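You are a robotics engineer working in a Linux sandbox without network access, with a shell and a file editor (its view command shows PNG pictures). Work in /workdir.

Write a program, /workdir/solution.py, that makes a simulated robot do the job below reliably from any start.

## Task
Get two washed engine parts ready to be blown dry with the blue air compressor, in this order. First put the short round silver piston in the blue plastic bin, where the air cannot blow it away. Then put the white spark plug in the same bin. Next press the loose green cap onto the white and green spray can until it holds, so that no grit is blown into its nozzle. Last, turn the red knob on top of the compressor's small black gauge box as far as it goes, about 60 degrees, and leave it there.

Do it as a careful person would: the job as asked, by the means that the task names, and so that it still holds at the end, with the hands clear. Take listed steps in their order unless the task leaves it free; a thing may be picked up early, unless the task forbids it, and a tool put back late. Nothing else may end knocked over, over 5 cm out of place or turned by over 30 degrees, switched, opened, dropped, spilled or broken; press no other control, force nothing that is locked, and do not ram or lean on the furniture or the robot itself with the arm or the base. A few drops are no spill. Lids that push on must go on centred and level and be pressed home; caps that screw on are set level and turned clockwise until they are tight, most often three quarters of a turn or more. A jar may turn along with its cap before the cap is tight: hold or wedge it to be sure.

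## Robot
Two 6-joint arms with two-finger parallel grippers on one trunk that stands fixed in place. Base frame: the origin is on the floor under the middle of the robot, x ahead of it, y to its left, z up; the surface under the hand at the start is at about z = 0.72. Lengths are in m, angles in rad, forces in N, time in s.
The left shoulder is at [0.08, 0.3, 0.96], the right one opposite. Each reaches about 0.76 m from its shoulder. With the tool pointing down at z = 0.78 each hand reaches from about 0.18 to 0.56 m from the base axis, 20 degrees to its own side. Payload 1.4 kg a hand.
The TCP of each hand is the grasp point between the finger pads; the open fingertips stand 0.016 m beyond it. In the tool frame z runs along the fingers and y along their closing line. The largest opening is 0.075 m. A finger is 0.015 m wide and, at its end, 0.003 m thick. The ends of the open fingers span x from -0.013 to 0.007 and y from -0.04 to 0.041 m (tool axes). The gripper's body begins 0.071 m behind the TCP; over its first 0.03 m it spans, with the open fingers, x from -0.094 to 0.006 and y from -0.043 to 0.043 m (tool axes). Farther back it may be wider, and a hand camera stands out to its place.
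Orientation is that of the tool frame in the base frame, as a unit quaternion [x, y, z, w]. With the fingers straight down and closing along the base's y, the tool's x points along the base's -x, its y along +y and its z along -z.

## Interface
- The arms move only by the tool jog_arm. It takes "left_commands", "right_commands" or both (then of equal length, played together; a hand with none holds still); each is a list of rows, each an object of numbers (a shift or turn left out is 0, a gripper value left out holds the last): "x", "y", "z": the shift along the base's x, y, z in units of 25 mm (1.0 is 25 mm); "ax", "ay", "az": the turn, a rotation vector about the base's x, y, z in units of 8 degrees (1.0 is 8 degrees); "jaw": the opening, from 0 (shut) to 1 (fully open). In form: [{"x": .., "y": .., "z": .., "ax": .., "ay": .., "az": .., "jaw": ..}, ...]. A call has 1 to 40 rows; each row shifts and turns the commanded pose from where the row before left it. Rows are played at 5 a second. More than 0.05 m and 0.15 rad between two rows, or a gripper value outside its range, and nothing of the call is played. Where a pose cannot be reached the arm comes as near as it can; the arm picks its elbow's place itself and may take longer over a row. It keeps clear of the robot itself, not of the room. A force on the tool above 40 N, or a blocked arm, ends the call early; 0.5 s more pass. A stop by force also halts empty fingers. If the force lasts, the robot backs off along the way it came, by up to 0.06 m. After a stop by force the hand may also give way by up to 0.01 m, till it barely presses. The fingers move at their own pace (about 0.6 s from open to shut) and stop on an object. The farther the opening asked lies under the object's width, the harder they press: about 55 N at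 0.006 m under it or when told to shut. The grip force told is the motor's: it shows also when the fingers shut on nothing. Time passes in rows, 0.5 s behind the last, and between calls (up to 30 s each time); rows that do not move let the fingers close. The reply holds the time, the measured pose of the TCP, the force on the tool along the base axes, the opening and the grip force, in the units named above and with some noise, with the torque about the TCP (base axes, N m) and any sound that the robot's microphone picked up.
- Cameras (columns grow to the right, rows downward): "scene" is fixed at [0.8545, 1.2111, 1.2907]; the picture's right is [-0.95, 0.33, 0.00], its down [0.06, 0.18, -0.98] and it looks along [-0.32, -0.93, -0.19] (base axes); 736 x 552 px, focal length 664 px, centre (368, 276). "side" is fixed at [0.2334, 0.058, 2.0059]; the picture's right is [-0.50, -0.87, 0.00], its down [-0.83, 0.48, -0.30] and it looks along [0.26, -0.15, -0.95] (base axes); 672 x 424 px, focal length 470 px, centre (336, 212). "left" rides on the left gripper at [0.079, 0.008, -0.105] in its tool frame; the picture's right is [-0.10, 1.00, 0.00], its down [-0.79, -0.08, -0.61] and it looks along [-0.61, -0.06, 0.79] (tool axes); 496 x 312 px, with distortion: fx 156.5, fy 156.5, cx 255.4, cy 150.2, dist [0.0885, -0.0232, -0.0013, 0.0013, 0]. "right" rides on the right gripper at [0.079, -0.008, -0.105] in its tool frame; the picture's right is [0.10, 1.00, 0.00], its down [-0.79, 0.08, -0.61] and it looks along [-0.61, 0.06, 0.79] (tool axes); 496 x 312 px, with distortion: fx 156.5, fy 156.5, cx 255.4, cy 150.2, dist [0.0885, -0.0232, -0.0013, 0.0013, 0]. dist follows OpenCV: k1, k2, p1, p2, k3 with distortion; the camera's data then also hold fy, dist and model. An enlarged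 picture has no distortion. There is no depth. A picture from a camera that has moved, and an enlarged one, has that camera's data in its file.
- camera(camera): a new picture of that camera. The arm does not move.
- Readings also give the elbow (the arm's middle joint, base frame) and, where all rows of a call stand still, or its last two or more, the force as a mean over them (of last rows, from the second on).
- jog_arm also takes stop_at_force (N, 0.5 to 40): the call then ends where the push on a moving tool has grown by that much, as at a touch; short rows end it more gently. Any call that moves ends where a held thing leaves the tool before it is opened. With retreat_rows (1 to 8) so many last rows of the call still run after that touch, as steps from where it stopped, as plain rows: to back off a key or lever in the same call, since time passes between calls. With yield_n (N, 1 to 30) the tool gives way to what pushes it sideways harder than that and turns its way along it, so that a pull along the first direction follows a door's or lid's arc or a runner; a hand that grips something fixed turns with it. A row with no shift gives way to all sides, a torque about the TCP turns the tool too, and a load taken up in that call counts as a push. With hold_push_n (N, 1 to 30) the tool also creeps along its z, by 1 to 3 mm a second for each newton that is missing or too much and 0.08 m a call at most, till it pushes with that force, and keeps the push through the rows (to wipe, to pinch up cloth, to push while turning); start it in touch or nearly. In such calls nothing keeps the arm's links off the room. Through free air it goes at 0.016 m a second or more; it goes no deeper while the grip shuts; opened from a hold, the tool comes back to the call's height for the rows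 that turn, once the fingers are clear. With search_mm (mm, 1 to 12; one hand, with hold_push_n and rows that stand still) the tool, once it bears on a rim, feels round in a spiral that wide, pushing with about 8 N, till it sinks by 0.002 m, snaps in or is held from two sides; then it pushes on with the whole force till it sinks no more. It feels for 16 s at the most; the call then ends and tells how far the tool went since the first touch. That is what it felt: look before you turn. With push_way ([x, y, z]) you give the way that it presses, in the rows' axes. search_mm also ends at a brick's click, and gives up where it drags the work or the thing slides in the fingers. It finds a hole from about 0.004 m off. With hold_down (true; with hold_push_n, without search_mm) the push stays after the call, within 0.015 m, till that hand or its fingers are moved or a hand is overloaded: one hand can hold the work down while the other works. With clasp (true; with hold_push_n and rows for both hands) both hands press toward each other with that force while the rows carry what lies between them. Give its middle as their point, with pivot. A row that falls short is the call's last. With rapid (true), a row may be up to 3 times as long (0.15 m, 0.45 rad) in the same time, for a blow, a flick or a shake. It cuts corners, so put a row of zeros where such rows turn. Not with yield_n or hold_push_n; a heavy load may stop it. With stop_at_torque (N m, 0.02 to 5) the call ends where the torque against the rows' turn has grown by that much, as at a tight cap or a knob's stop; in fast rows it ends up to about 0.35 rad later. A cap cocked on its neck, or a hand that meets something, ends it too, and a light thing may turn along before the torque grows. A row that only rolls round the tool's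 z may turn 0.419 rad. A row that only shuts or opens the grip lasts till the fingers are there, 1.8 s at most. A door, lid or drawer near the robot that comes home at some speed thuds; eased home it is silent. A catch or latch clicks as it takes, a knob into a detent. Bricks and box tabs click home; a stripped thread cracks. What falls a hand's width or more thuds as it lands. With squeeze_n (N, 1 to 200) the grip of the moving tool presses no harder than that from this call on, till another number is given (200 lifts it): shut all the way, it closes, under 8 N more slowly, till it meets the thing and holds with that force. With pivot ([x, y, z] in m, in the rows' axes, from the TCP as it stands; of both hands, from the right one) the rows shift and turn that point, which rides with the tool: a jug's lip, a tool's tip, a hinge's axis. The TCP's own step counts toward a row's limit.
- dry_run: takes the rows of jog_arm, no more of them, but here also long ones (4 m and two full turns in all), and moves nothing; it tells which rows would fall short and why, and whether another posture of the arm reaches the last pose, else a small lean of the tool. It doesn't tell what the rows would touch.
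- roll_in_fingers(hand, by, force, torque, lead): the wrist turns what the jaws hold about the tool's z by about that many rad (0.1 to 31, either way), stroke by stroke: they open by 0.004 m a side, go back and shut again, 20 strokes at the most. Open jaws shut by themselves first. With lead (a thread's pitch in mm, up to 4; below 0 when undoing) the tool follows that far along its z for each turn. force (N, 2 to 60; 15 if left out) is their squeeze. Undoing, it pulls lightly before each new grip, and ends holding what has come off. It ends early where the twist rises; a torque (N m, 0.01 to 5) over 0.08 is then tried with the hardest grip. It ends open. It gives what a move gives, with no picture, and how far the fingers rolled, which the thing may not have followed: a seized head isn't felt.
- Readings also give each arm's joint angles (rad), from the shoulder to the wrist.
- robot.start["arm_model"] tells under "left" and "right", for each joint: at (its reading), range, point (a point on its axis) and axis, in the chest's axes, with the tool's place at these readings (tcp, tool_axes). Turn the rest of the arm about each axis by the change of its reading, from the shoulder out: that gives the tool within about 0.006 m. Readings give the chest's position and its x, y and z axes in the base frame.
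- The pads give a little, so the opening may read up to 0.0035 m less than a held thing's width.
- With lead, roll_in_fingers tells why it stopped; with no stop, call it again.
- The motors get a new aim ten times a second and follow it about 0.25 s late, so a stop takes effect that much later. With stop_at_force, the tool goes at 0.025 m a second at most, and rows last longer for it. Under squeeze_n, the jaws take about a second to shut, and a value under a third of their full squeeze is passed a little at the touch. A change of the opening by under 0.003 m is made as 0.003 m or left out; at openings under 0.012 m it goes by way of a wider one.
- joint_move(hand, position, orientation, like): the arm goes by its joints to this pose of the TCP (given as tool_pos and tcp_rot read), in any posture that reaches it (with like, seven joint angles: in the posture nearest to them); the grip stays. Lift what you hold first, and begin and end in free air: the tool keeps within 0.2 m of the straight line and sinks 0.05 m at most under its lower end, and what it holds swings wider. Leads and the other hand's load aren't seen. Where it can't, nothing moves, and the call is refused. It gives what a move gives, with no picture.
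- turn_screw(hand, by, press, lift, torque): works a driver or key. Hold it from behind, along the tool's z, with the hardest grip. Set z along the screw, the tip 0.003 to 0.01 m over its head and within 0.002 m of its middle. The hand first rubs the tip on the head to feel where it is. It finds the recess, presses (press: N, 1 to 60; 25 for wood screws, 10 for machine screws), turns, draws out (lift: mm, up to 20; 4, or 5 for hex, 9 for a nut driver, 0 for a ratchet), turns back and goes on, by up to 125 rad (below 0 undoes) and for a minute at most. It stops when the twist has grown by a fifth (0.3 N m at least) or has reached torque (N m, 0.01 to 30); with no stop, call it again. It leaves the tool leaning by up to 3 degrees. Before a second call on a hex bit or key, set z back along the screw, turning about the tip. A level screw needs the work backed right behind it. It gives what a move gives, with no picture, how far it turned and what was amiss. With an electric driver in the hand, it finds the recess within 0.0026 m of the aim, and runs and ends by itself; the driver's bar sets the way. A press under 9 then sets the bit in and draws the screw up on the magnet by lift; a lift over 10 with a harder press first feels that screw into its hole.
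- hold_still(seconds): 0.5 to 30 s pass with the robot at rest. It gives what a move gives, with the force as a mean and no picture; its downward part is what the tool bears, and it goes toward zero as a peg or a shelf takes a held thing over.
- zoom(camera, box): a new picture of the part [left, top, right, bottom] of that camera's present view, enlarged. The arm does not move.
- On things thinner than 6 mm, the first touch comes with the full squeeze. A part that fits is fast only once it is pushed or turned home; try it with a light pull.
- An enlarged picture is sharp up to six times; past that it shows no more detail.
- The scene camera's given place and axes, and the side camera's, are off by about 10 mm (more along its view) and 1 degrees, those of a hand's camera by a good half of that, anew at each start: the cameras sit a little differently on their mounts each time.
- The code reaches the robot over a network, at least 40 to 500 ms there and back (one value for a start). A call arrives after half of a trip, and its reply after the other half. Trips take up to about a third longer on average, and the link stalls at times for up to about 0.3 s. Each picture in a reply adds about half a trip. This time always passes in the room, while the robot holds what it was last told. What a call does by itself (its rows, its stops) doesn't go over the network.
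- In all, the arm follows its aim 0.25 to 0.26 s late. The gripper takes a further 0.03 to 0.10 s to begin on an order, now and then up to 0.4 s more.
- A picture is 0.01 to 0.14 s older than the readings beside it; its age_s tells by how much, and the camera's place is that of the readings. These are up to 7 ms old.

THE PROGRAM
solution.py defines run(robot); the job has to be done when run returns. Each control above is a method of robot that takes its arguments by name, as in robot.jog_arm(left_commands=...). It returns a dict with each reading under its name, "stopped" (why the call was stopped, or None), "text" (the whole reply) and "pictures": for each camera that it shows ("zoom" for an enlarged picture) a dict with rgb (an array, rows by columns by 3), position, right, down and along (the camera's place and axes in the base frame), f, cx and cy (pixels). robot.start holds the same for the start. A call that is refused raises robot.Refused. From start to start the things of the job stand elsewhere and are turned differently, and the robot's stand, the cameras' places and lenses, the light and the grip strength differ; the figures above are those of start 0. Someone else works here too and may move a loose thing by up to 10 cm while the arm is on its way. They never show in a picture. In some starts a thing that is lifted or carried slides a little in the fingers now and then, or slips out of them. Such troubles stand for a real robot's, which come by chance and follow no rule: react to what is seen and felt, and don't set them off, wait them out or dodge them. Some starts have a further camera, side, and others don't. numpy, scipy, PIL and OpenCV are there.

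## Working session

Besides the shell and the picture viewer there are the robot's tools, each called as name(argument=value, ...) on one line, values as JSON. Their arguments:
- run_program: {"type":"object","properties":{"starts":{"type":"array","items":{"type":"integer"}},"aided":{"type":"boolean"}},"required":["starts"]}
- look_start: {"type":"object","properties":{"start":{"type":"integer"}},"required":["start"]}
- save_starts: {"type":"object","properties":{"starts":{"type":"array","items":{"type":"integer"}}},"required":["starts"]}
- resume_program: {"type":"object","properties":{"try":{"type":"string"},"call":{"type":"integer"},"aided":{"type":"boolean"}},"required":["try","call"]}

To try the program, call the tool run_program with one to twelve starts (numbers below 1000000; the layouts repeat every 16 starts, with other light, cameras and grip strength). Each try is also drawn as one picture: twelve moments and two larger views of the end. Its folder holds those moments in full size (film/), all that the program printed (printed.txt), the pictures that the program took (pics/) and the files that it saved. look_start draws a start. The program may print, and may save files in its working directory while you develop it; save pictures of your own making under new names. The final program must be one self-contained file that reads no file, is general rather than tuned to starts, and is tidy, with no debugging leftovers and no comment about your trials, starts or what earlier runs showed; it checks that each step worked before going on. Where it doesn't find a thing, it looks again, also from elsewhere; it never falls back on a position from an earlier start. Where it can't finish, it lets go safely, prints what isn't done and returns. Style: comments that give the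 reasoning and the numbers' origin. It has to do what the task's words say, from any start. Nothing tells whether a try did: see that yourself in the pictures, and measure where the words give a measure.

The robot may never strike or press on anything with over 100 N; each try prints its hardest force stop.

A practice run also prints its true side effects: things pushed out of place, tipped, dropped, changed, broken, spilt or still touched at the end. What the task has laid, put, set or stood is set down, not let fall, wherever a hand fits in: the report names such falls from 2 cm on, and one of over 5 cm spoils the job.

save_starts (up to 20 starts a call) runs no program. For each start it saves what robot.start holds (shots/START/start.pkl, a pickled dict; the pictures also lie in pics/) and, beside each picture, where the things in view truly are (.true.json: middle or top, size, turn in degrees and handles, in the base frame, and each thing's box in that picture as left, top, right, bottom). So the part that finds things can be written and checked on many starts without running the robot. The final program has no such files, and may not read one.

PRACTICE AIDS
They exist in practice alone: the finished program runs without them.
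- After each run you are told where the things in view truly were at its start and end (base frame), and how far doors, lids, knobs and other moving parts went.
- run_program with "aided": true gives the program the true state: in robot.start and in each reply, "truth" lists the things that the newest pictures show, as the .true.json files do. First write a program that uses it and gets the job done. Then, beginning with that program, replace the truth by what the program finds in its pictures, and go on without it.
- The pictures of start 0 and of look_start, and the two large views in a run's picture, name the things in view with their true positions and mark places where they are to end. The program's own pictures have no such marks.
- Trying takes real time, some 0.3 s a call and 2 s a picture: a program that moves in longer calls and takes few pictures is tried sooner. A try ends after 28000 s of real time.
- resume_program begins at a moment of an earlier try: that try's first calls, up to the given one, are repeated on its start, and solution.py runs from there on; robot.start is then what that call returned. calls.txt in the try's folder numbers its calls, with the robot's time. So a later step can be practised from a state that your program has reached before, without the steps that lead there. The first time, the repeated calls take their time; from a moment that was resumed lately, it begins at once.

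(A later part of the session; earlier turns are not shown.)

```bash
cd /workdir && wc -l src/*.py exp/*.py tools/*.py && cat src/a_geometry.py
```

```text
   250 src/a_geometry.py
   199 src/b_calibration.py
   151 src/c_planning.py
   117 src/d_arm.py
   230 src/e_seeing.py
   193 src/f_transfer.py
    37 src/kin0.py
     9 exp/cap1.py
    22 exp/cap2.py
     8 exp/dbg.py
    26 exp/fric.py
    23 exp/hand.py
    88 exp/job1.py
    26 exp/survey.py
    13 exp/survey2.py
    79 tools/ba.py
    32 tools/cal1.py
     8 tools/cal2.py
     9 tools/det1.py
    45 tools/dev.py
    11 tools/drift.py
     6 tools/drift2.py
    32 tools/errfit.py
    45 tools/feas.py
    15 tools/fr.py
    15 tools/fr2.py
   111 tools/gt.py
     8 tools/gtshow.py
    12 tools/gtview.py
    51 tools/lib.py
    12 tools/map.py
    14 tools/mkresume.py
    15 tools/mont.py
     9 tools/ov.py
    16 tools/plan1.py
     8 tools/plan2.py
    24 tools/plan3.py
    18 tools/rect.py
    21 tools/route1.py
    12 tools/summ.py
    12 tools/tips.py
  2032 total
from types import SimpleNamespace

import cv2
import numpy as np
from scipy import ndimage
from scipy.linalg import block_diag
from scipy.optimize import least_squares
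from scipy.spatial.transform import Rotation

X, Y, Z = np.eye(3)
BENCH = 0.72  # height of the bench top, from the task


# ---------------------------------------------------------------- geometry
# A pose is a pair (position, rotation matrix); most functions take stacks of them.

def unit(v):
    return v / np.maximum(np.linalg.norm(v, axis=-1, keepdims=True), 1e-12)


def rot(vector):
    return Rotation.from_rotvec(vector).as_matrix()


def rotvec(matrix):
    return Rotation.from_matrix(matrix).as_rotvec()


def about(axis, angle):
    """Rotation(s) about the coordinate axis 0, 1 or 2."""
    angle = np.asarray(angle, float)
    i, j = (axis + 1) % 3, (axis + 2) % 3
    R = np.zeros(angle.shape + (3, 3))
    R[..., axis, axis] = 1
    R[..., i, i] = R[..., j, j] = np.cos(angle)
    R[..., j, i] = np.sin(angle)
    R[..., i, j] = -R[..., j, i]
    return R


def apply(R, v):
    return (R @ np.asarray(v)[..., None])[..., 0]


def compose(a, b):
    return a[0] + apply(a[1], b[0]), a[1] @ b[1]


def inverse(a):
    R = np.swapaxes(a[1], -1, -2)
    return -apply(R, a[0]), R


def attitude(heading, lean, bank=0.0):
    """The tool pointing down, swung forward by lean, banked, then turned to a heading."""
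    return about(2, heading) @ about(0, bank) @ about(1, np.pi - np.asarray(lean))


def length(*parts):
    return np.sqrt(sum(p * p for p in parts))


def outside(*excess):
    """Signed distance from a shape, given by how far a point exceeds each of its extents."""
    return length(*[np.maximum(e, 0) for e in excess]) + np.minimum(np.maximum.reduce(excess), 0)


def from_box(P, centre, half, rounding=0.0):
    return outside(*[np.abs(P[..., i] - centre[i]) - (half[i] - rounding) for i in range(3)]) - rounding


def from_cylinder(P, radius, low, high, axis=2, rounding=0.0):
    return outside(length(P[..., axis - 1], P[..., axis - 2]) - (radius - rounding),
                   np.abs(P[..., axis] - (low + high) / 2) - ((high - low) / 2 - rounding)) - rounding


# ---------------------------------------------------------------- the arm
# Link sizes as in robot.start["arm_model"]. Joints: base yaw, shoulder, elbow, wrist pitch,
# wrist swing, roll; the three pitch angles add up to the tool's angle from straight up.

BASE = {'left': np.array([0.06, 0.3, 0.96]), 'right': np.array([0.06, -0.3, 0.96])}
SHOULDER, UPPER_ARM, FOREARM, FOREARM_BEND, WRIST_LINK = 0.02, 0.264, 0.2522, 0.2404, 0.074
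WRIST = np.array([-0.044, 0, -0.1663])  # where the last two axes meet, in the tool frame
# The joint ranges less 0.15 rad for the joints' offsets. The elbow stays 0.3 rad short of
# straight, where it would no longer follow a pose smoothly.
Q_LOW = np.array([-1.4, -1.41, FOREARM_BEND + 0.3, -1.41, -1.41, -1.95])
Q_HIGH = np.array([1.4, 1.95, 2.95, 1.41, 1.41, 1.95])


def chain(side, q):
    """Elbow, wrist pitch joint and tool pose at the joint angles q."""
    yaw, upper = q[..., 0], q[..., 1]
    fore, pitch = upper + q[..., 2] - FOREARM_BEND, upper + q[..., 2] + q[..., 3]
    out = np.stack([np.cos(yaw), np.sin(yaw), 0 * yaw], -1)

    def link(size, angle):
        return size * (np.sin(angle)[..., None] * out + np.cos(angle)[..., None] * Z)

    elbow = BASE[side] + SHOULDER * out + link(UPPER_ARM, upper)
    wrist = elbow + link(FOREARM, fore)
    R = about(2, yaw) @ about(1, pitch) @ about(0, q[..., 4]) @ about(2, q[..., 5])
    return elbow, wrist, (wrist + link(WRIST_LINK, pitch) - R @ WRIST, R)


def forward(side, q):
    return chain(side, q)[2]


def joints_for(side, pose):
    """Joint angles for a tool pose. Out of reach, the elbow's angle runs on below straight."""
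    w = pose[0] + pose[1] @ WRIST - BASE[side]
    yaw = np.arctan2(w[..., 1], w[..., 0])
    M = about(2, -yaw) @ pose[1]
    pitch = np.arctan2(M[..., 0, 2], M[..., 2, 2]) % (2 * np.pi)
    out = np.hypot(w[..., 0], w[..., 1]) - SHOULDER - WRIST_LINK * np.sin(pitch)
    up = w[..., 2] - WRIST_LINK * np.cos(pitch)
    cosine = (out ** 2 + up ** 2 - UPPER_ARM ** 2 - FOREARM ** 2) / (2 * UPPER_ARM * FOREARM)
    bend = np.arccos(np.clip(cosine, -1, 1))
    upper = np.arctan2(out, up) - np.arctan2(FOREARM * np.sin(bend), UPPER_ARM + FOREARM * np.cos(bend))
    elbow = bend + FOREARM_BEND
    return np.stack([yaw, upper, elbow - 3 * np.maximum(cosine - 1, 0), pitch - upper - elbow,
                     -np.arcsin(np.clip(M[..., 1, 2], -1, 1)), np.arctan2(M[..., 1, 0], M[..., 1, 1])], -1)


def beyond_range(q, margin=0.0):
    return (np.maximum(Q_LOW + margin - q, 0) + np.maximum(q - Q_HIGH + margin, 0)).sum(-1)


def beads(corners, radius, spacing=0.009):
    """Spheres (x, y, z, radius) strung along a line through the corners."""
    corners = np.array(corners, float)
    runs = [np.linspace(a, b, int(np.ceil(np.linalg.norm(b - a) / spacing)), endpoint=False)
            for a, b in zip(corners, corners[1:])]
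    points = np.concatenate(runs + [corners[-1:]])
    return np.c_[points, np.full(len(points), radius)]


def hand_parts(side, opening):
    """Both fingers, the body and the camera as spheres in the tool frame, measured in pictures."""
    parts = []
    for s in (-1, 1):
        def at(x, thickness, z):
            return x, s * (opening / 2 + thickness), z
        # A finger is a right triangle that thickens from 3 mm at its tip to 28 mm at its base.
        parts.append(np.r_[
            beads([at(.006, .026, -.068), at(.006, .026, -.056), at(.006, .009, -.02), at(.006, .0015, .014),
                   at(-.006, .0015, .014), at(-.05, .012, -.036), at(-.096, .026, -.057),
                   at(-.096, .026, -.068), at(.006, .026, -.068)], .002),
            beads([at(.006, .002, -.056), at(.006, .002, .005)], .002),
            beads([at(-.096, .002, -.057), at(-.05, .002, -.036), at(-.014, .002, .005)], .002)])
    parts.append(np.r_[beads([(-.002, -.034, -.079), (-.002, .034, -.079), (-.086, .034, -.079),
                              (-.086, -.034, -.079), (-.002, -.034, -.079)], .009, .014),    # rail plate
                       beads([(-.044, 0, -.09), (-.044, 0, -.19)], .03, .02),                # motors
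                       beads([(-.08, 0, -.1)], .018)])
    y = 0.008 if side == 'left' else -0.008
    parts.append(np.r_[beads([(-.01, y, -.125), (.07, y, -.125)], .006), beads([(.088, y, -.123)], .018)])
    return parts


FINGERS = 2 * len(hand_parts('left', 0)[0])  # so many of the hand's spheres are the fingers'


def arm_spheres(side, q, carried):
    """Centres and radii of spheres round the arm's links and those carried in the tool frame."""
    elbow, wrist, (p, R) = chain(side, q)
    centres = [wrist + (elbow - wrist) * t for t in np.linspace(0, 1, 7)]
    centres += [BASE[side] + (elbow - BASE[side]) * t for t in (0.5, 0.75)]
    # The wrist's swing motor stands out at right angles to the tool and does not roll with it.
    swing_axis = R @ about(2, -q[..., 5]) @ X
    centres += [p + R @ WRIST - swing_axis * d for d in (0.04, 0.065)]
    centres = np.stack(centres, -2)
    hand = p[..., None, :] + carried[:, :3] @ np.swapaxes(R, -1, -2)
    return np.concatenate([hand, centres], -2), np.r_[carried[:, 3], np.full(centres.shape[-2], 0.042)]


# ---------------------------------------------------------------- the things
# Sizes are measured in enlarged pictures. The frames of the piston, the plug and the cap lie in
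# their middles, with z along their axes (toward the crown, the thread and the top); those of the
# can and the bin lie in the middle of their feet, with the bin's low end at its -y. The
# compressor's frame is in the middle of its knob, with y toward the tank's wheeled end.

ROUND = {'piston': (0.030, 0.0235), 'plug': (0.008, 0.035), 'cap': (0.0324, 0.023)}  # radius, half length
CAN_R, CAN_H, CAN_SEAT = 0.0328, 0.1615, 0.124
BIN_HALF, BIN_H, BIN_SILL, BIN_FLOOR = (0.0725, 0.1175), 0.125, 0.065, 0.004
UPRIGHT, LYING, UPSIDE_DOWN = about(1, np.array([0, 0.5, 1]) * np.pi)


def below_middle(name, R):
    """How far a round thing, turned like this, reaches down from its middle."""
    radius, half = ROUND[name]
    steep = np.minimum(np.abs(R[..., 2, 2]), 1)
    return half * steep + radius * np.sqrt(1 - steep ** 2)


def body_spheres(name):
    """A round thing as spheres in its own frame."""
    radius, half = ROUND[name]
    if name == 'plug':  # only its hexagon is as thick as the full radius
        return np.r_[beads([(0, 0, -0.03), (0, 0, 0.03)], 0.006), [(0, 0, 0.008, radius)]]
    return np.concatenate([beads(about(2, np.arange(20) * np.pi / 10) @ (radius - 0.004, 0, z), 0.004)
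                           for z in (0.004 - half, 0, half - 0.004)])


def placed(pose, spheres):
    return np.c_[pose[0] + spheres[:, :3] @ pose[1].T, spheres[:, 3]]


def from_bin(P):
    x, y, z = np.abs(P[..., 0]), P[..., 1], P[..., 2]
    side = outside(np.abs(x - 0.0712) - 0.003, np.abs(y) - BIN_HALF[1], z - BIN_H)
    back = outside(x - BIN_HALF[0], np.abs(y - 0.1115) - 0.006, z - BIN_H)  # with its stacking lip
    sill = outside(x - BIN_HALF[0], np.abs(y + 0.1155) - 0.003, z - BIN_SILL)
    posts = outside(np.abs(x - 0.0655) - 0.007, np.abs(y + 0.1155) - 0.002, z - BIN_H)
    return np.minimum.reduce([side, back, sill, posts])


def from_compressor(P):
    return np.minimum.reduce([
        from_box(P, (.004, .004, -.056), (.037, .037, .044), .006),               # gauge box
        from_cylinder(P - (0, .004, -.05), .024, -.053, 0, 0),                    # gauge
        from_box(P, (.008, -.18, 0), (.085, .11, .085), .015),                    # motor
        from_cylinder(P - (.008, 0, -.195), .119, -.42, .069, 1, .055),           # tank
        from_cylinder(P - (.008, -.017, -.336), .073, -.137, .137, 0, .008)])     # wheels


def from_can(P):
    return np.minimum.reduce([from_cylinder(P, CAN_R, 0, 0.128), from_cylinder(P, 0.028, 0.1, 0.147, 2, 0.016),
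                              from_cylinder(P, 0.009, 0.1, CAN_H)])


# For each thing: the signed distance from it, and the corners of a box that holds it.
SHAPES = {
    **{name: (lambda P, r=r, h=h: from_cylinder(P, r, -h, h), (-r, -r, -h), (r, r, h)) for name, (r, h) in ROUND.items()},
    'can': (from_can, (-.033, -.033, 0), (.033, .033, .162)),
    'bin': (from_bin, (-.075, -.119, 0), (.075, .119, .125)),
    'knob': (lambda P: from_cylinder(P, 0.014, -0.013, 0.013), (-.014, -.014, -.013), (.014, .014, .013)),
    'compressor': (from_compressor, (-.13, -.42, -.41), (.146, .07, .085)),
    # The plate that carries the arms, in the base frame.
    'stand': (lambda P: from_box(P, (0, 0, .87), (.175, .43, .025)), (-.175, -.43, .845), (.175, .43, .895)),
}


def from_thing(name, pose, P, within=np.inf):
    """Distances of points from a thing; those beyond `within` are only bounded from below."""
    distance, low, high = SHAPES[name]
    local = (P - pose[0]) @ pose[1]
    result = np.maximum(low - local, local - high).max(-1)
    near = result < within
    result[near] = distance(local[near])
    return result
```

```bash
cd /workdir && cat src/b_calibration.py src/c_planning.py
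```

```text
# ---------------------------------------------------------------- self-calibration
# The readings are off by up to 6 degrees, mainly through a constant offset in each joint. These
# offsets and the seat of the hand's camera are found from the hand's own pictures: the two rays
# to any spot that shows in two pictures have to meet.

# What is found, with its expected spread: five joint offsets (the base yaw's would only turn
# the whole frame), the gains of the four joints' sag, and the camera's turn and shift.
SPREAD = np.r_[0.01, 0.015, 0.05, 0.05, 0.05, [0.3] * 4, [0.006] * 3, [0.0045] * 3]
SLACK = np.r_[[0.002] * 3, [0.0007] * 3]  # what is left over at a single pose, in rad and m


class Calibration:
    """Turns an arm's readings into true poses, in a frame of that arm's own."""

    def __init__(self, side):
        self.side, self.values, self.doubt = side, np.zeros(len(SPREAD)), SPREAD
        self.frame = np.zeros(3), np.eye(3)  # sets the bench level and at its known height

    def joint_errors(self, q):
        # Each joint gives way in proportion to the torque of the weight beyond it.
        pitch = q[..., 1] + q[..., 2] + q[..., 3]
        wrist = 0.12 * np.sin(pitch) * np.cos(q[..., 4])
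        elbow = wrist + 0.4 * np.sin(q[..., 1] + q[..., 2] - FOREARM_BEND)
        shoulder = elbow + 0.7 * np.sin(q[..., 1])
        torques = np.stack([shoulder, elbow, wrist, 0.06 * np.cos(pitch) * np.sin(q[..., 4])], -1)
        errors = np.zeros(q.shape) + np.r_[0, self.values[:5]]
        errors[..., 1:5] += torques * np.radians([0.45, 2.0, 4.5, 6.0]) * (1 + self.values[5:9])
        return errors

    def tool(self, q):
        return compose(self.frame, forward(self.side, q + self.joint_errors(q)))

    def to_room(self, points):
        return self.frame[0] + points @ self.frame[1].T

    def camera(self, q, mount):
        return compose(self.tool(q), (mount[0] + self.values[12:], rot(self.values[9:12]) @ mount[1]))

    def place(self, view):
        """Gives a view of this arm's camera its true pose, and marks what the hand hides in it."""
        view.pose = self.camera(view.q, view.mount)
        view.free[:] = 1
        for part in hand_parts(self.side, view.width)[:3] + view.load:
            view.hide(placed(self.tool(view.q), part), 0.0015 + 1.5 * self.doubt[12:].max())
        return view

    def readings_for(self, pose):
        true = joints_for(self.side, compose(inverse(self.frame), pose))
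        return true - self.joint_errors(true - self.joint_errors(true))


class View:
    """A picture with its lens and its camera's pose (columns: right, down, along)."""

    def __init__(self, picture):
        self.rgb = picture['rgb']
        self.size = np.array(self.rgb.shape[1::-1])
        self.focal = np.array([picture['f'], picture.get('fy', picture['f'])])
        self.centre = np.array([picture['cx'], picture['cy']])
        self.dist = np.asarray(picture.get('dist', np.zeros(5)), float)
        axes = np.array([picture['right'], picture['down'], picture['along']]).T
        self.pose = np.array(picture['position']), rot(rotvec(axes))
        self.free = np.ones(self.rgb.shape[:2], np.uint8)  # 0 where the hand hides the room
        self.maps = {}

    def project(self, P):
        """Pixels of points; those that no part of the lens sees land far outside the picture."""
        local = (P - self.pose[0]) @ self.pose[1]
        depth = np.maximum(local[..., 2], 1e-6)
        x, y = local[..., 0] / depth, local[..., 1] / depth
        k1, k2, p1, p2, k3 = self.dist
        r2 = x * x + y * y
        near = np.minimum(r2, 4.0)  # the polynomial folds back beyond the picture's corners
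        gain = 1 + near * (k1 + near * (k2 + near * k3))
        bent = np.stack([x * gain + 2 * p1 * x * y + p2 * (near + 2 * x * x),
                         y * gain + 2 * p2 * x * y + p1 * (near + 2 * y * y)], -1)
        return np.where(r2[..., None] < 9, self.centre + self.focal * bent, -1e4)

    def local_rays(self, pixels):
        flat = ((np.asarray(pixels, float) - self.centre) / self.focal).reshape(-1, 1, 2)
        flat = cv2.undistortPointsIter(flat, np.eye(3), self.dist, None, None, (3, 30, 1e-7))[:, 0]
        return unit(np.c_[flat, np.ones(len(flat))])

    def rays(self, pixels):
        return self.local_rays(pixels) @ self.pose[1].T

    def hide(self, spheres, margin):
        """Marks the part of the picture that a convex body, given as spheres, covers."""
        points = (spheres[:, None, :3] + (spheres[:, None, 3:] + margin) * np.r_[np.eye(3), -np.eye(3)]).reshape(-1, 3)
        pixels = self.project(points)
        pixels = pixels[pixels[:, 0] > -1e4]
        if len(pixels) > 2:
            cv2.fillConvexPoly(self.free, cv2.convexHull(pixels.astype(np.int32)), 0)


def keypoints(view, zoomed):
    """Rays, descriptors and the rays' errors for the spots in a picture and an enlarged part of it."""
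    rest = view.free.copy()
    corners = view.project(zoomed.pose[0] + zoomed.rays([(0, 0), zoomed.size])).astype(int)
    cv2.rectangle(rest, corners[0], corners[1], 0, -1)
    rays, words, errors = [np.zeros((0, 3))], [np.zeros((0, 128))], [np.zeros(0)]
    for picture, mask in ((view, rest), (zoomed, zoomed.free)):
        # The square root evens out the grain between the dark and the bright parts.
        grey = np.sqrt(cv2.cvtColor(picture.rgb, cv2.COLOR_RGB2GRAY).astype(np.float32) + 4)
        grey = np.clip(128 + 45 * (grey - cv2.GaussianBlur(grey, (0, 0), 12)), 0, 255).astype(np.uint8)
        sift = cv2.SIFT_create(900, contrastThreshold=0.012, enable_precise_upscale=True)
        spots, found = sift.detectAndCompute(grey, mask)
        if spots:
            rays.append(picture.local_rays([np.add(spot.pt, 0.5) for spot in spots]))
            words.append(np.sqrt(found / found.sum(1, keepdims=True)))
            errors.append(np.array([0.3 + 0.08 * spot.size for spot in spots]) * rays[-1][:, 2] ** 1.5 / picture.focal[0])
    return np.concatenate(rays), np.concatenate(words), np.concatenate(errors)


class Matches:
    """Pairs of spots that look alike and whose rays pass each other within the angle gate."""

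    def __init__(self, views, keys, gate, ratio):
        found = [np.zeros((0, 9))]
        for i, j in zip(*np.triu_indices(len(views), 1)):
            base = views[j].pose[0] - views[i].pose[0]
            if np.linalg.norm(base) < 0.02 or min(len(keys[i][0]), len(keys[j][0])) < 2:
                continue
            a, b = keys[i][0] @ views[i].pose[1].T, keys[j][0] @ views[j].pose[1].T
            unlike = np.sqrt(np.maximum(1 - keys[i][1] @ keys[j][1].T, 0))
            mate, two = unlike.argmin(1), np.partition(unlike, 1, axis=1)
            good = (two[:, 0] < ratio * two[:, 1]) & (unlike.argmin(0)[mate] == np.arange(len(mate)))
            good &= np.abs((unit(np.cross(base, a)) * b[mate]).sum(1)) < gate
            good &= (b[mate] - a) @ unit(base) < gate  # the rays meet in front of the cameras
            found.append(np.c_[np.tile((i, j), (good.sum(), 1)), keys[i][0][good], keys[j][0][mate[good]],
                               np.hypot(keys[i][2][good], keys[j][2][mate[good]])])
        found = np.concatenate(found)
        self.i, self.j = found[:, :2].T.astype(int)
        self.a, self.b, self.error = found[:, 2:5], found[:, 5:8], found[:, 8]

    def misses(self, position, R):
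        """By how much the rays miss each other, in units of their error, for these camera poses."""
        a, b = apply(R[self.i], self.a), apply(R[self.j], self.b)
        base = unit(position[self.j] - position[self.i])
        u, v = np.cross(base, a), np.cross(base, b)
        return (u * b).sum(1) / np.sqrt(((u * u + v * v).sum(1)) / 2 + 1e-4) / self.error

    def points(self, position, R):
        """Where the rays meet, and the error of each point's height."""
        a, b = apply(R[self.i], self.a), apply(R[self.j], self.b)
        normal = np.cross(a, b)
        sine = np.maximum(np.linalg.norm(normal, axis=1), 1e-6)
        depth = (np.cross(position[self.j] - position[self.i], b) * normal).sum(1) / sine ** 2
        return position[self.i] + a * depth[:, None], np.abs(depth) * self.error / sine


def calibrate(cal, stations):
    """Fits the calibration to pairs of a picture and an enlarged part of it; gives the spots found."""
    views = [view for view, _ in stations]
    keys = [keypoints(*station) for station in stations]
    q = np.array([view.q for view in views])
    mounts = tuple(np.array([view.mount[k] for view in views]) for k in (0, 1))
    count = len(SPREAD)

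    def poses(x):
        cal.values, slack = x[:count] * SPREAD, x[count:].reshape(-1, 6) * SLACK
        position, R = cal.camera(q, mounts)
        return position + slack[:, 3:], rot(slack[:, :3]) @ R

    x = np.r_[cal.values / SPREAD, np.zeros(6 * len(views))]
    # First with a wide gate and only the clearest matches; wrong ones lose their weight by degrees.
    for gate, ratio, scales in ((0.1, 0.75, (30, 20, 14, 10, 7, 5, 4, 3, 2, 2)), (0.012, 0.88, (2, 1.5, 1.5))):
        for view, *pose in zip(views, *poses(x)):
            view.pose = tuple(pose)
        pairs = Matches(views, keys, gate, ratio)
        for scale in scales:
            e = pairs.misses(*poses(x))
            J = np.stack([pairs.misses(*poses(x + 1e-3 * step)) - e for step in np.eye(len(x))], 1) / 1e-3
            weight = 0.5 / (scale + e * e / scale) ** 2
            H = J.T @ (J * weight[:, None]) + np.eye(len(x))
            x = x - np.linalg.solve(H, J.T @ (weight * e) + x)
    good = np.abs(pairs.misses(*poses(x))) < 1.5
    points, errors = pairs.points(*poses(x))
    cal.doubt = np.sqrt(np.diag(np.linalg.inv(H))[:count]) * SPREAD
    return points[good], errors[good]


def level(cal, points, errors):
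    """Turns and shifts the arm's frame so that the spots on the bench lie level at its height."""
    near = (np.abs(points[:, 2] - BENCH) < 0.04) & (errors < 0.01)
    middle = np.array([0.5, 0.2, BENCH])
    points, errors = points[near] - middle, np.hypot(errors[near], 0.0007)
    A = np.c_[np.ones(len(points)), points[:, :2]]
    planes = np.stack(np.meshgrid(np.arange(-.03, .03, .001), *[np.arange(-.024, .025, .004)] * 2), -1).reshape(-1, 3)
    support = np.array([np.exp(-0.5 * ((A @ plane - points[:, 2]) / (errors + 0.001)) ** 2) @ (1 / errors) for plane in planes])
    plane = planes[support.argmax()]
    for _ in range(8):
        weight = 1 / (errors + (A @ plane - points[:, 2]) ** 2 / (2 * errors)) ** 2
        plane = np.linalg.solve(A.T @ (A * weight[:, None]) + np.diag([1e3, 1e4, 1e4]), A.T @ (weight * points[:, 2]))
    R = rot([-plane[2], plane[1], 0])
    cal.frame = compose((middle - R @ (middle + plane[0] * Z), R), cal.frame)
    return int((np.abs(A @ plane - points[:, 2]) < 2 * errors).sum())


# ---------------------------------------------------------------- planning

class Failed(Exception):
    """A step could not be done; the message says what went wrong."""


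def cheapest(cost, low, high, screen, cells=None, rounds=40):
    """The cheapest points of a box and their costs, found by varying the best ones so far.

    The quick cost `screen` weeds out hopeless starts. With cell sizes for the first coordinates,
    only each cell's best point is kept, which gives a choice of different solutions."""
    rng = np.random.default_rng(0)
    low, high = np.array(low, float), np.array(high, float)
    cells = (high - low + 1e-9) / 300 if cells is None else cells
    x = rng.uniform(low, high, (30 * 50 * rounds, len(low)))
    x = x[np.argsort(screen(x))[:40 * rounds]]
    c = cost(x)
    for i in range(rounds + 1):
        order = np.argsort(c)
        firsts = np.unique(np.floor(x[order, :len(cells)] / cells), axis=0, return_index=True)[1]
        keep = order[np.sort(firsts)][:150]
        x, c = x[keep], c[keep]
        if i < rounds:
            steps = rng.normal(size=(300, len(low))) * (rng.uniform(size=(300, len(low))) < 0.5)
            steps *= (high - low) * np.exp(rng.uniform(np.log(0.005), np.log(0.15), (300, 1)))
            more = np.clip(x[(len(x) * rng.uniform(size=300) ** 2).astype(int)] + steps, low, high)
            x, c = np.r_[x, more], np.r_[c, cost(more)]
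    return x, c


class Space:
    """The room that one arm has with a given opening and load, among the things as they stand."""
    AMPLE = 0.035  # more clearance than this is of no interest

    def __init__(self, arm, things, opening, load=None, floor=BENCH):
        self.side, self.cal, self.floor = arm.side, arm.cal, floor
        self.things = dict(things, stand=(np.zeros(3), np.eye(3)))
        self.spheres = np.concatenate(hand_parts(arm.side, opening))
        if load is not None:
            self.spheres = np.r_[self.spheres, load]
        centres, radii = arm_spheres(arm.other.side, arm.other.q, np.array([(-.03, 0, -.07, .1), (.088, 0, -.123, .03)]))
        self.other = centres, radii

    def distances(self, points):
        """The points' distances from each obstacle, the bench last."""
        found = [from_thing(name, pose, points, self.AMPLE + 0.045) for name, pose in self.things.items()]
        apart = np.full(points.shape[:-1], 1.0)
        near = np.abs(points[..., 1] - self.other[0][:, 1].mean()) < 0.3
        apart[near] = (np.linalg.norm(points[near][:, None] - self.other[0], axis=-1) - self.other[1]).min(-1)
        return np.stack(found + [apart, points[..., 2] - self.floor], -2)

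    def gaps(self, q):
        """For joint readings q: how far each sphere of the arm is from each obstacle."""
        centres, radii = arm_spheres(self.side, q + self.cal.joint_errors(q), self.spheres)
        return self.distances(self.cal.to_room(centres)) - radii

    def clearance(self, q):
        """The least distance from any obstacle but the bench."""
        return self.gaps(q)[..., :-1, :].min((-1, -2))

    def route(self, start, goal, upright=None):
        """A smooth path of joint readings that keeps as clear as it can.

        With upright, an axis in the tool frame, that axis stays near the vertical."""
        ends = np.minimum(self.gaps(np.array([start, goal])).min((0, 2)), 0.006) - 0.002
        # First guesses: straight, then ever higher over the things, then also drawn in.
        for height, inward in ((0, 0), (0.22, 0), (0.3, 0), (0.3, 0.1), (0.42, 0.1), (0.15, 0.15)):
            path = self.relaxed(self.arch(start, goal, BENCH + height, inward), upright)
            fine = resampled(path, 4 * len(path))
            if (self.gaps(fine).min((0, 2)) > ends).all() and self.overreach(fine, path).max() < 0.06:
                return path
        raise Failed('no clear way for the %s arm' % self.side)

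    def arch(self, start, goal, height, inward):
        count = int(np.clip(travel(np.linspace(start, goal, 5)).sum() / 0.02 + 8 + 12 * (height > BENCH), 8, 44))
        t = np.linspace(0, 1, count)[:, None]
        if height <= BENCH:
            return start + (goal - start) * t
        across = np.clip(2 * t - 0.5, 0, 1)
        position, R = self.cal.tool(start + (goal - start) * across)
        raised = np.minimum(4 * np.minimum(t, 1 - t), 1)
        position = position + raised * (Z * np.maximum(height - position[:, 2:], 0)
                                        - inward * unit((position - BASE[self.side]) * (1, 1, 0)))
        path = np.clip(self.cal.readings_for((position, R)), Q_LOW, Q_HIGH)
        path[0], path[-1] = start, goal
        return path

    @staticmethod
    def overreach(q, path):
        """How far q is beyond the joints' ranges, widened to hold the path's ends."""
        low, high = np.min([Q_LOW, path[0], path[-1]], 0), np.max([Q_HIGH, path[0], path[-1]], 0)
        return np.maximum(low - q, 0) + np.maximum(q - high, 0)

    def relaxed(self, path, upright):
        """Pulls a path taut while the obstacles push it off (damped Gauss-Newton)."""
        groups = np.arange(0, len(self.spheres) + 11, 24)

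        def strain(q):
            gaps = np.minimum.reduceat(self.gaps(q), groups, -1)
            gaps[..., -1, :] += 0.015  # the bench is even and well known
            gaps = gaps.reshape(q.shape[:-1] + (-1,))
            parts = [np.maximum(self.AMPLE - gaps, 0) / 0.03 + np.maximum(0.012 - gaps, 0) / 0.002,
                     self.overreach(q, path) / 0.01]
            if upright is not None:
                parts.append((self.cal.tool(q)[1] @ upright)[..., :2] / 0.4)
            return np.concatenate(parts, -1)

        steps = np.diff(np.eye(len(path)), axis=0)
        bends = np.diff(steps, axis=0)
        stiffness = np.kron(steps.T @ steps / 0.02 ** 2 + bends.T @ bends / 0.005 ** 2, np.diag(LEVER ** 2))

        def energy(q):
            return (strain(q[1:-1]) ** 2).sum() + q.ravel() @ stiffness @ q.ravel()

        now, damping = energy(path), 1e4
        for _ in range(40):
            e = strain(path[1:-1] + np.r_[[np.zeros(6)], 1e-3 * np.eye(6)][:, None])
            J = np.moveaxis(e[1:] - e[0], 0, -1) / 1e-3
            H = block_diag(*(np.swapaxes(J, 1, 2) @ J)) + stiffness[6:-6, 6:-6]
            slope = np.einsum('nij,ni->nj', J, e[0]).ravel() + (stiffness @ path.ravel())[6:-6]
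            for _ in range(6):
                trial = path.copy()
                trial[1:-1] -= np.linalg.solve(H + damping * np.diag(np.tile(LEVER ** 2, len(J))), slope).reshape(-1, 6)
                after = energy(trial)
                if after < now:
                    break
                damping *= 5
            gain = now - after
            if gain > 0:
                path, now, damping = trial, after, damping / 3
            if gain < 0.002 * now:
                break
        return path


LEVER = np.array([0.45, 0.45, 0.4, 0.25, 0.18, 0.12])  # about how far each joint moves the hand, m/rad


def travel(path):
    """How far the farthest-moving part of the hand goes in each step of a path."""
    position, R = forward('left', path)
    corners = position[:, None] + np.array([(0, 0, .016), (-.1, 0, -.07), (.09, 0, -.12)]) @ np.swapaxes(R, 1, 2)
    return np.linalg.norm(np.diff(corners, axis=0), axis=-1).max(-1)


def resampled(path, count, marks=None):
    """Points along a path, evenly spaced in `marks` (by default in the points' numbers)."""
    marks = np.arange(len(path)) if marks is None else marks
    return np.stack([np.interp(np.linspace(0, marks[-1], count), marks, joint) for joint in path.T], -1)
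```

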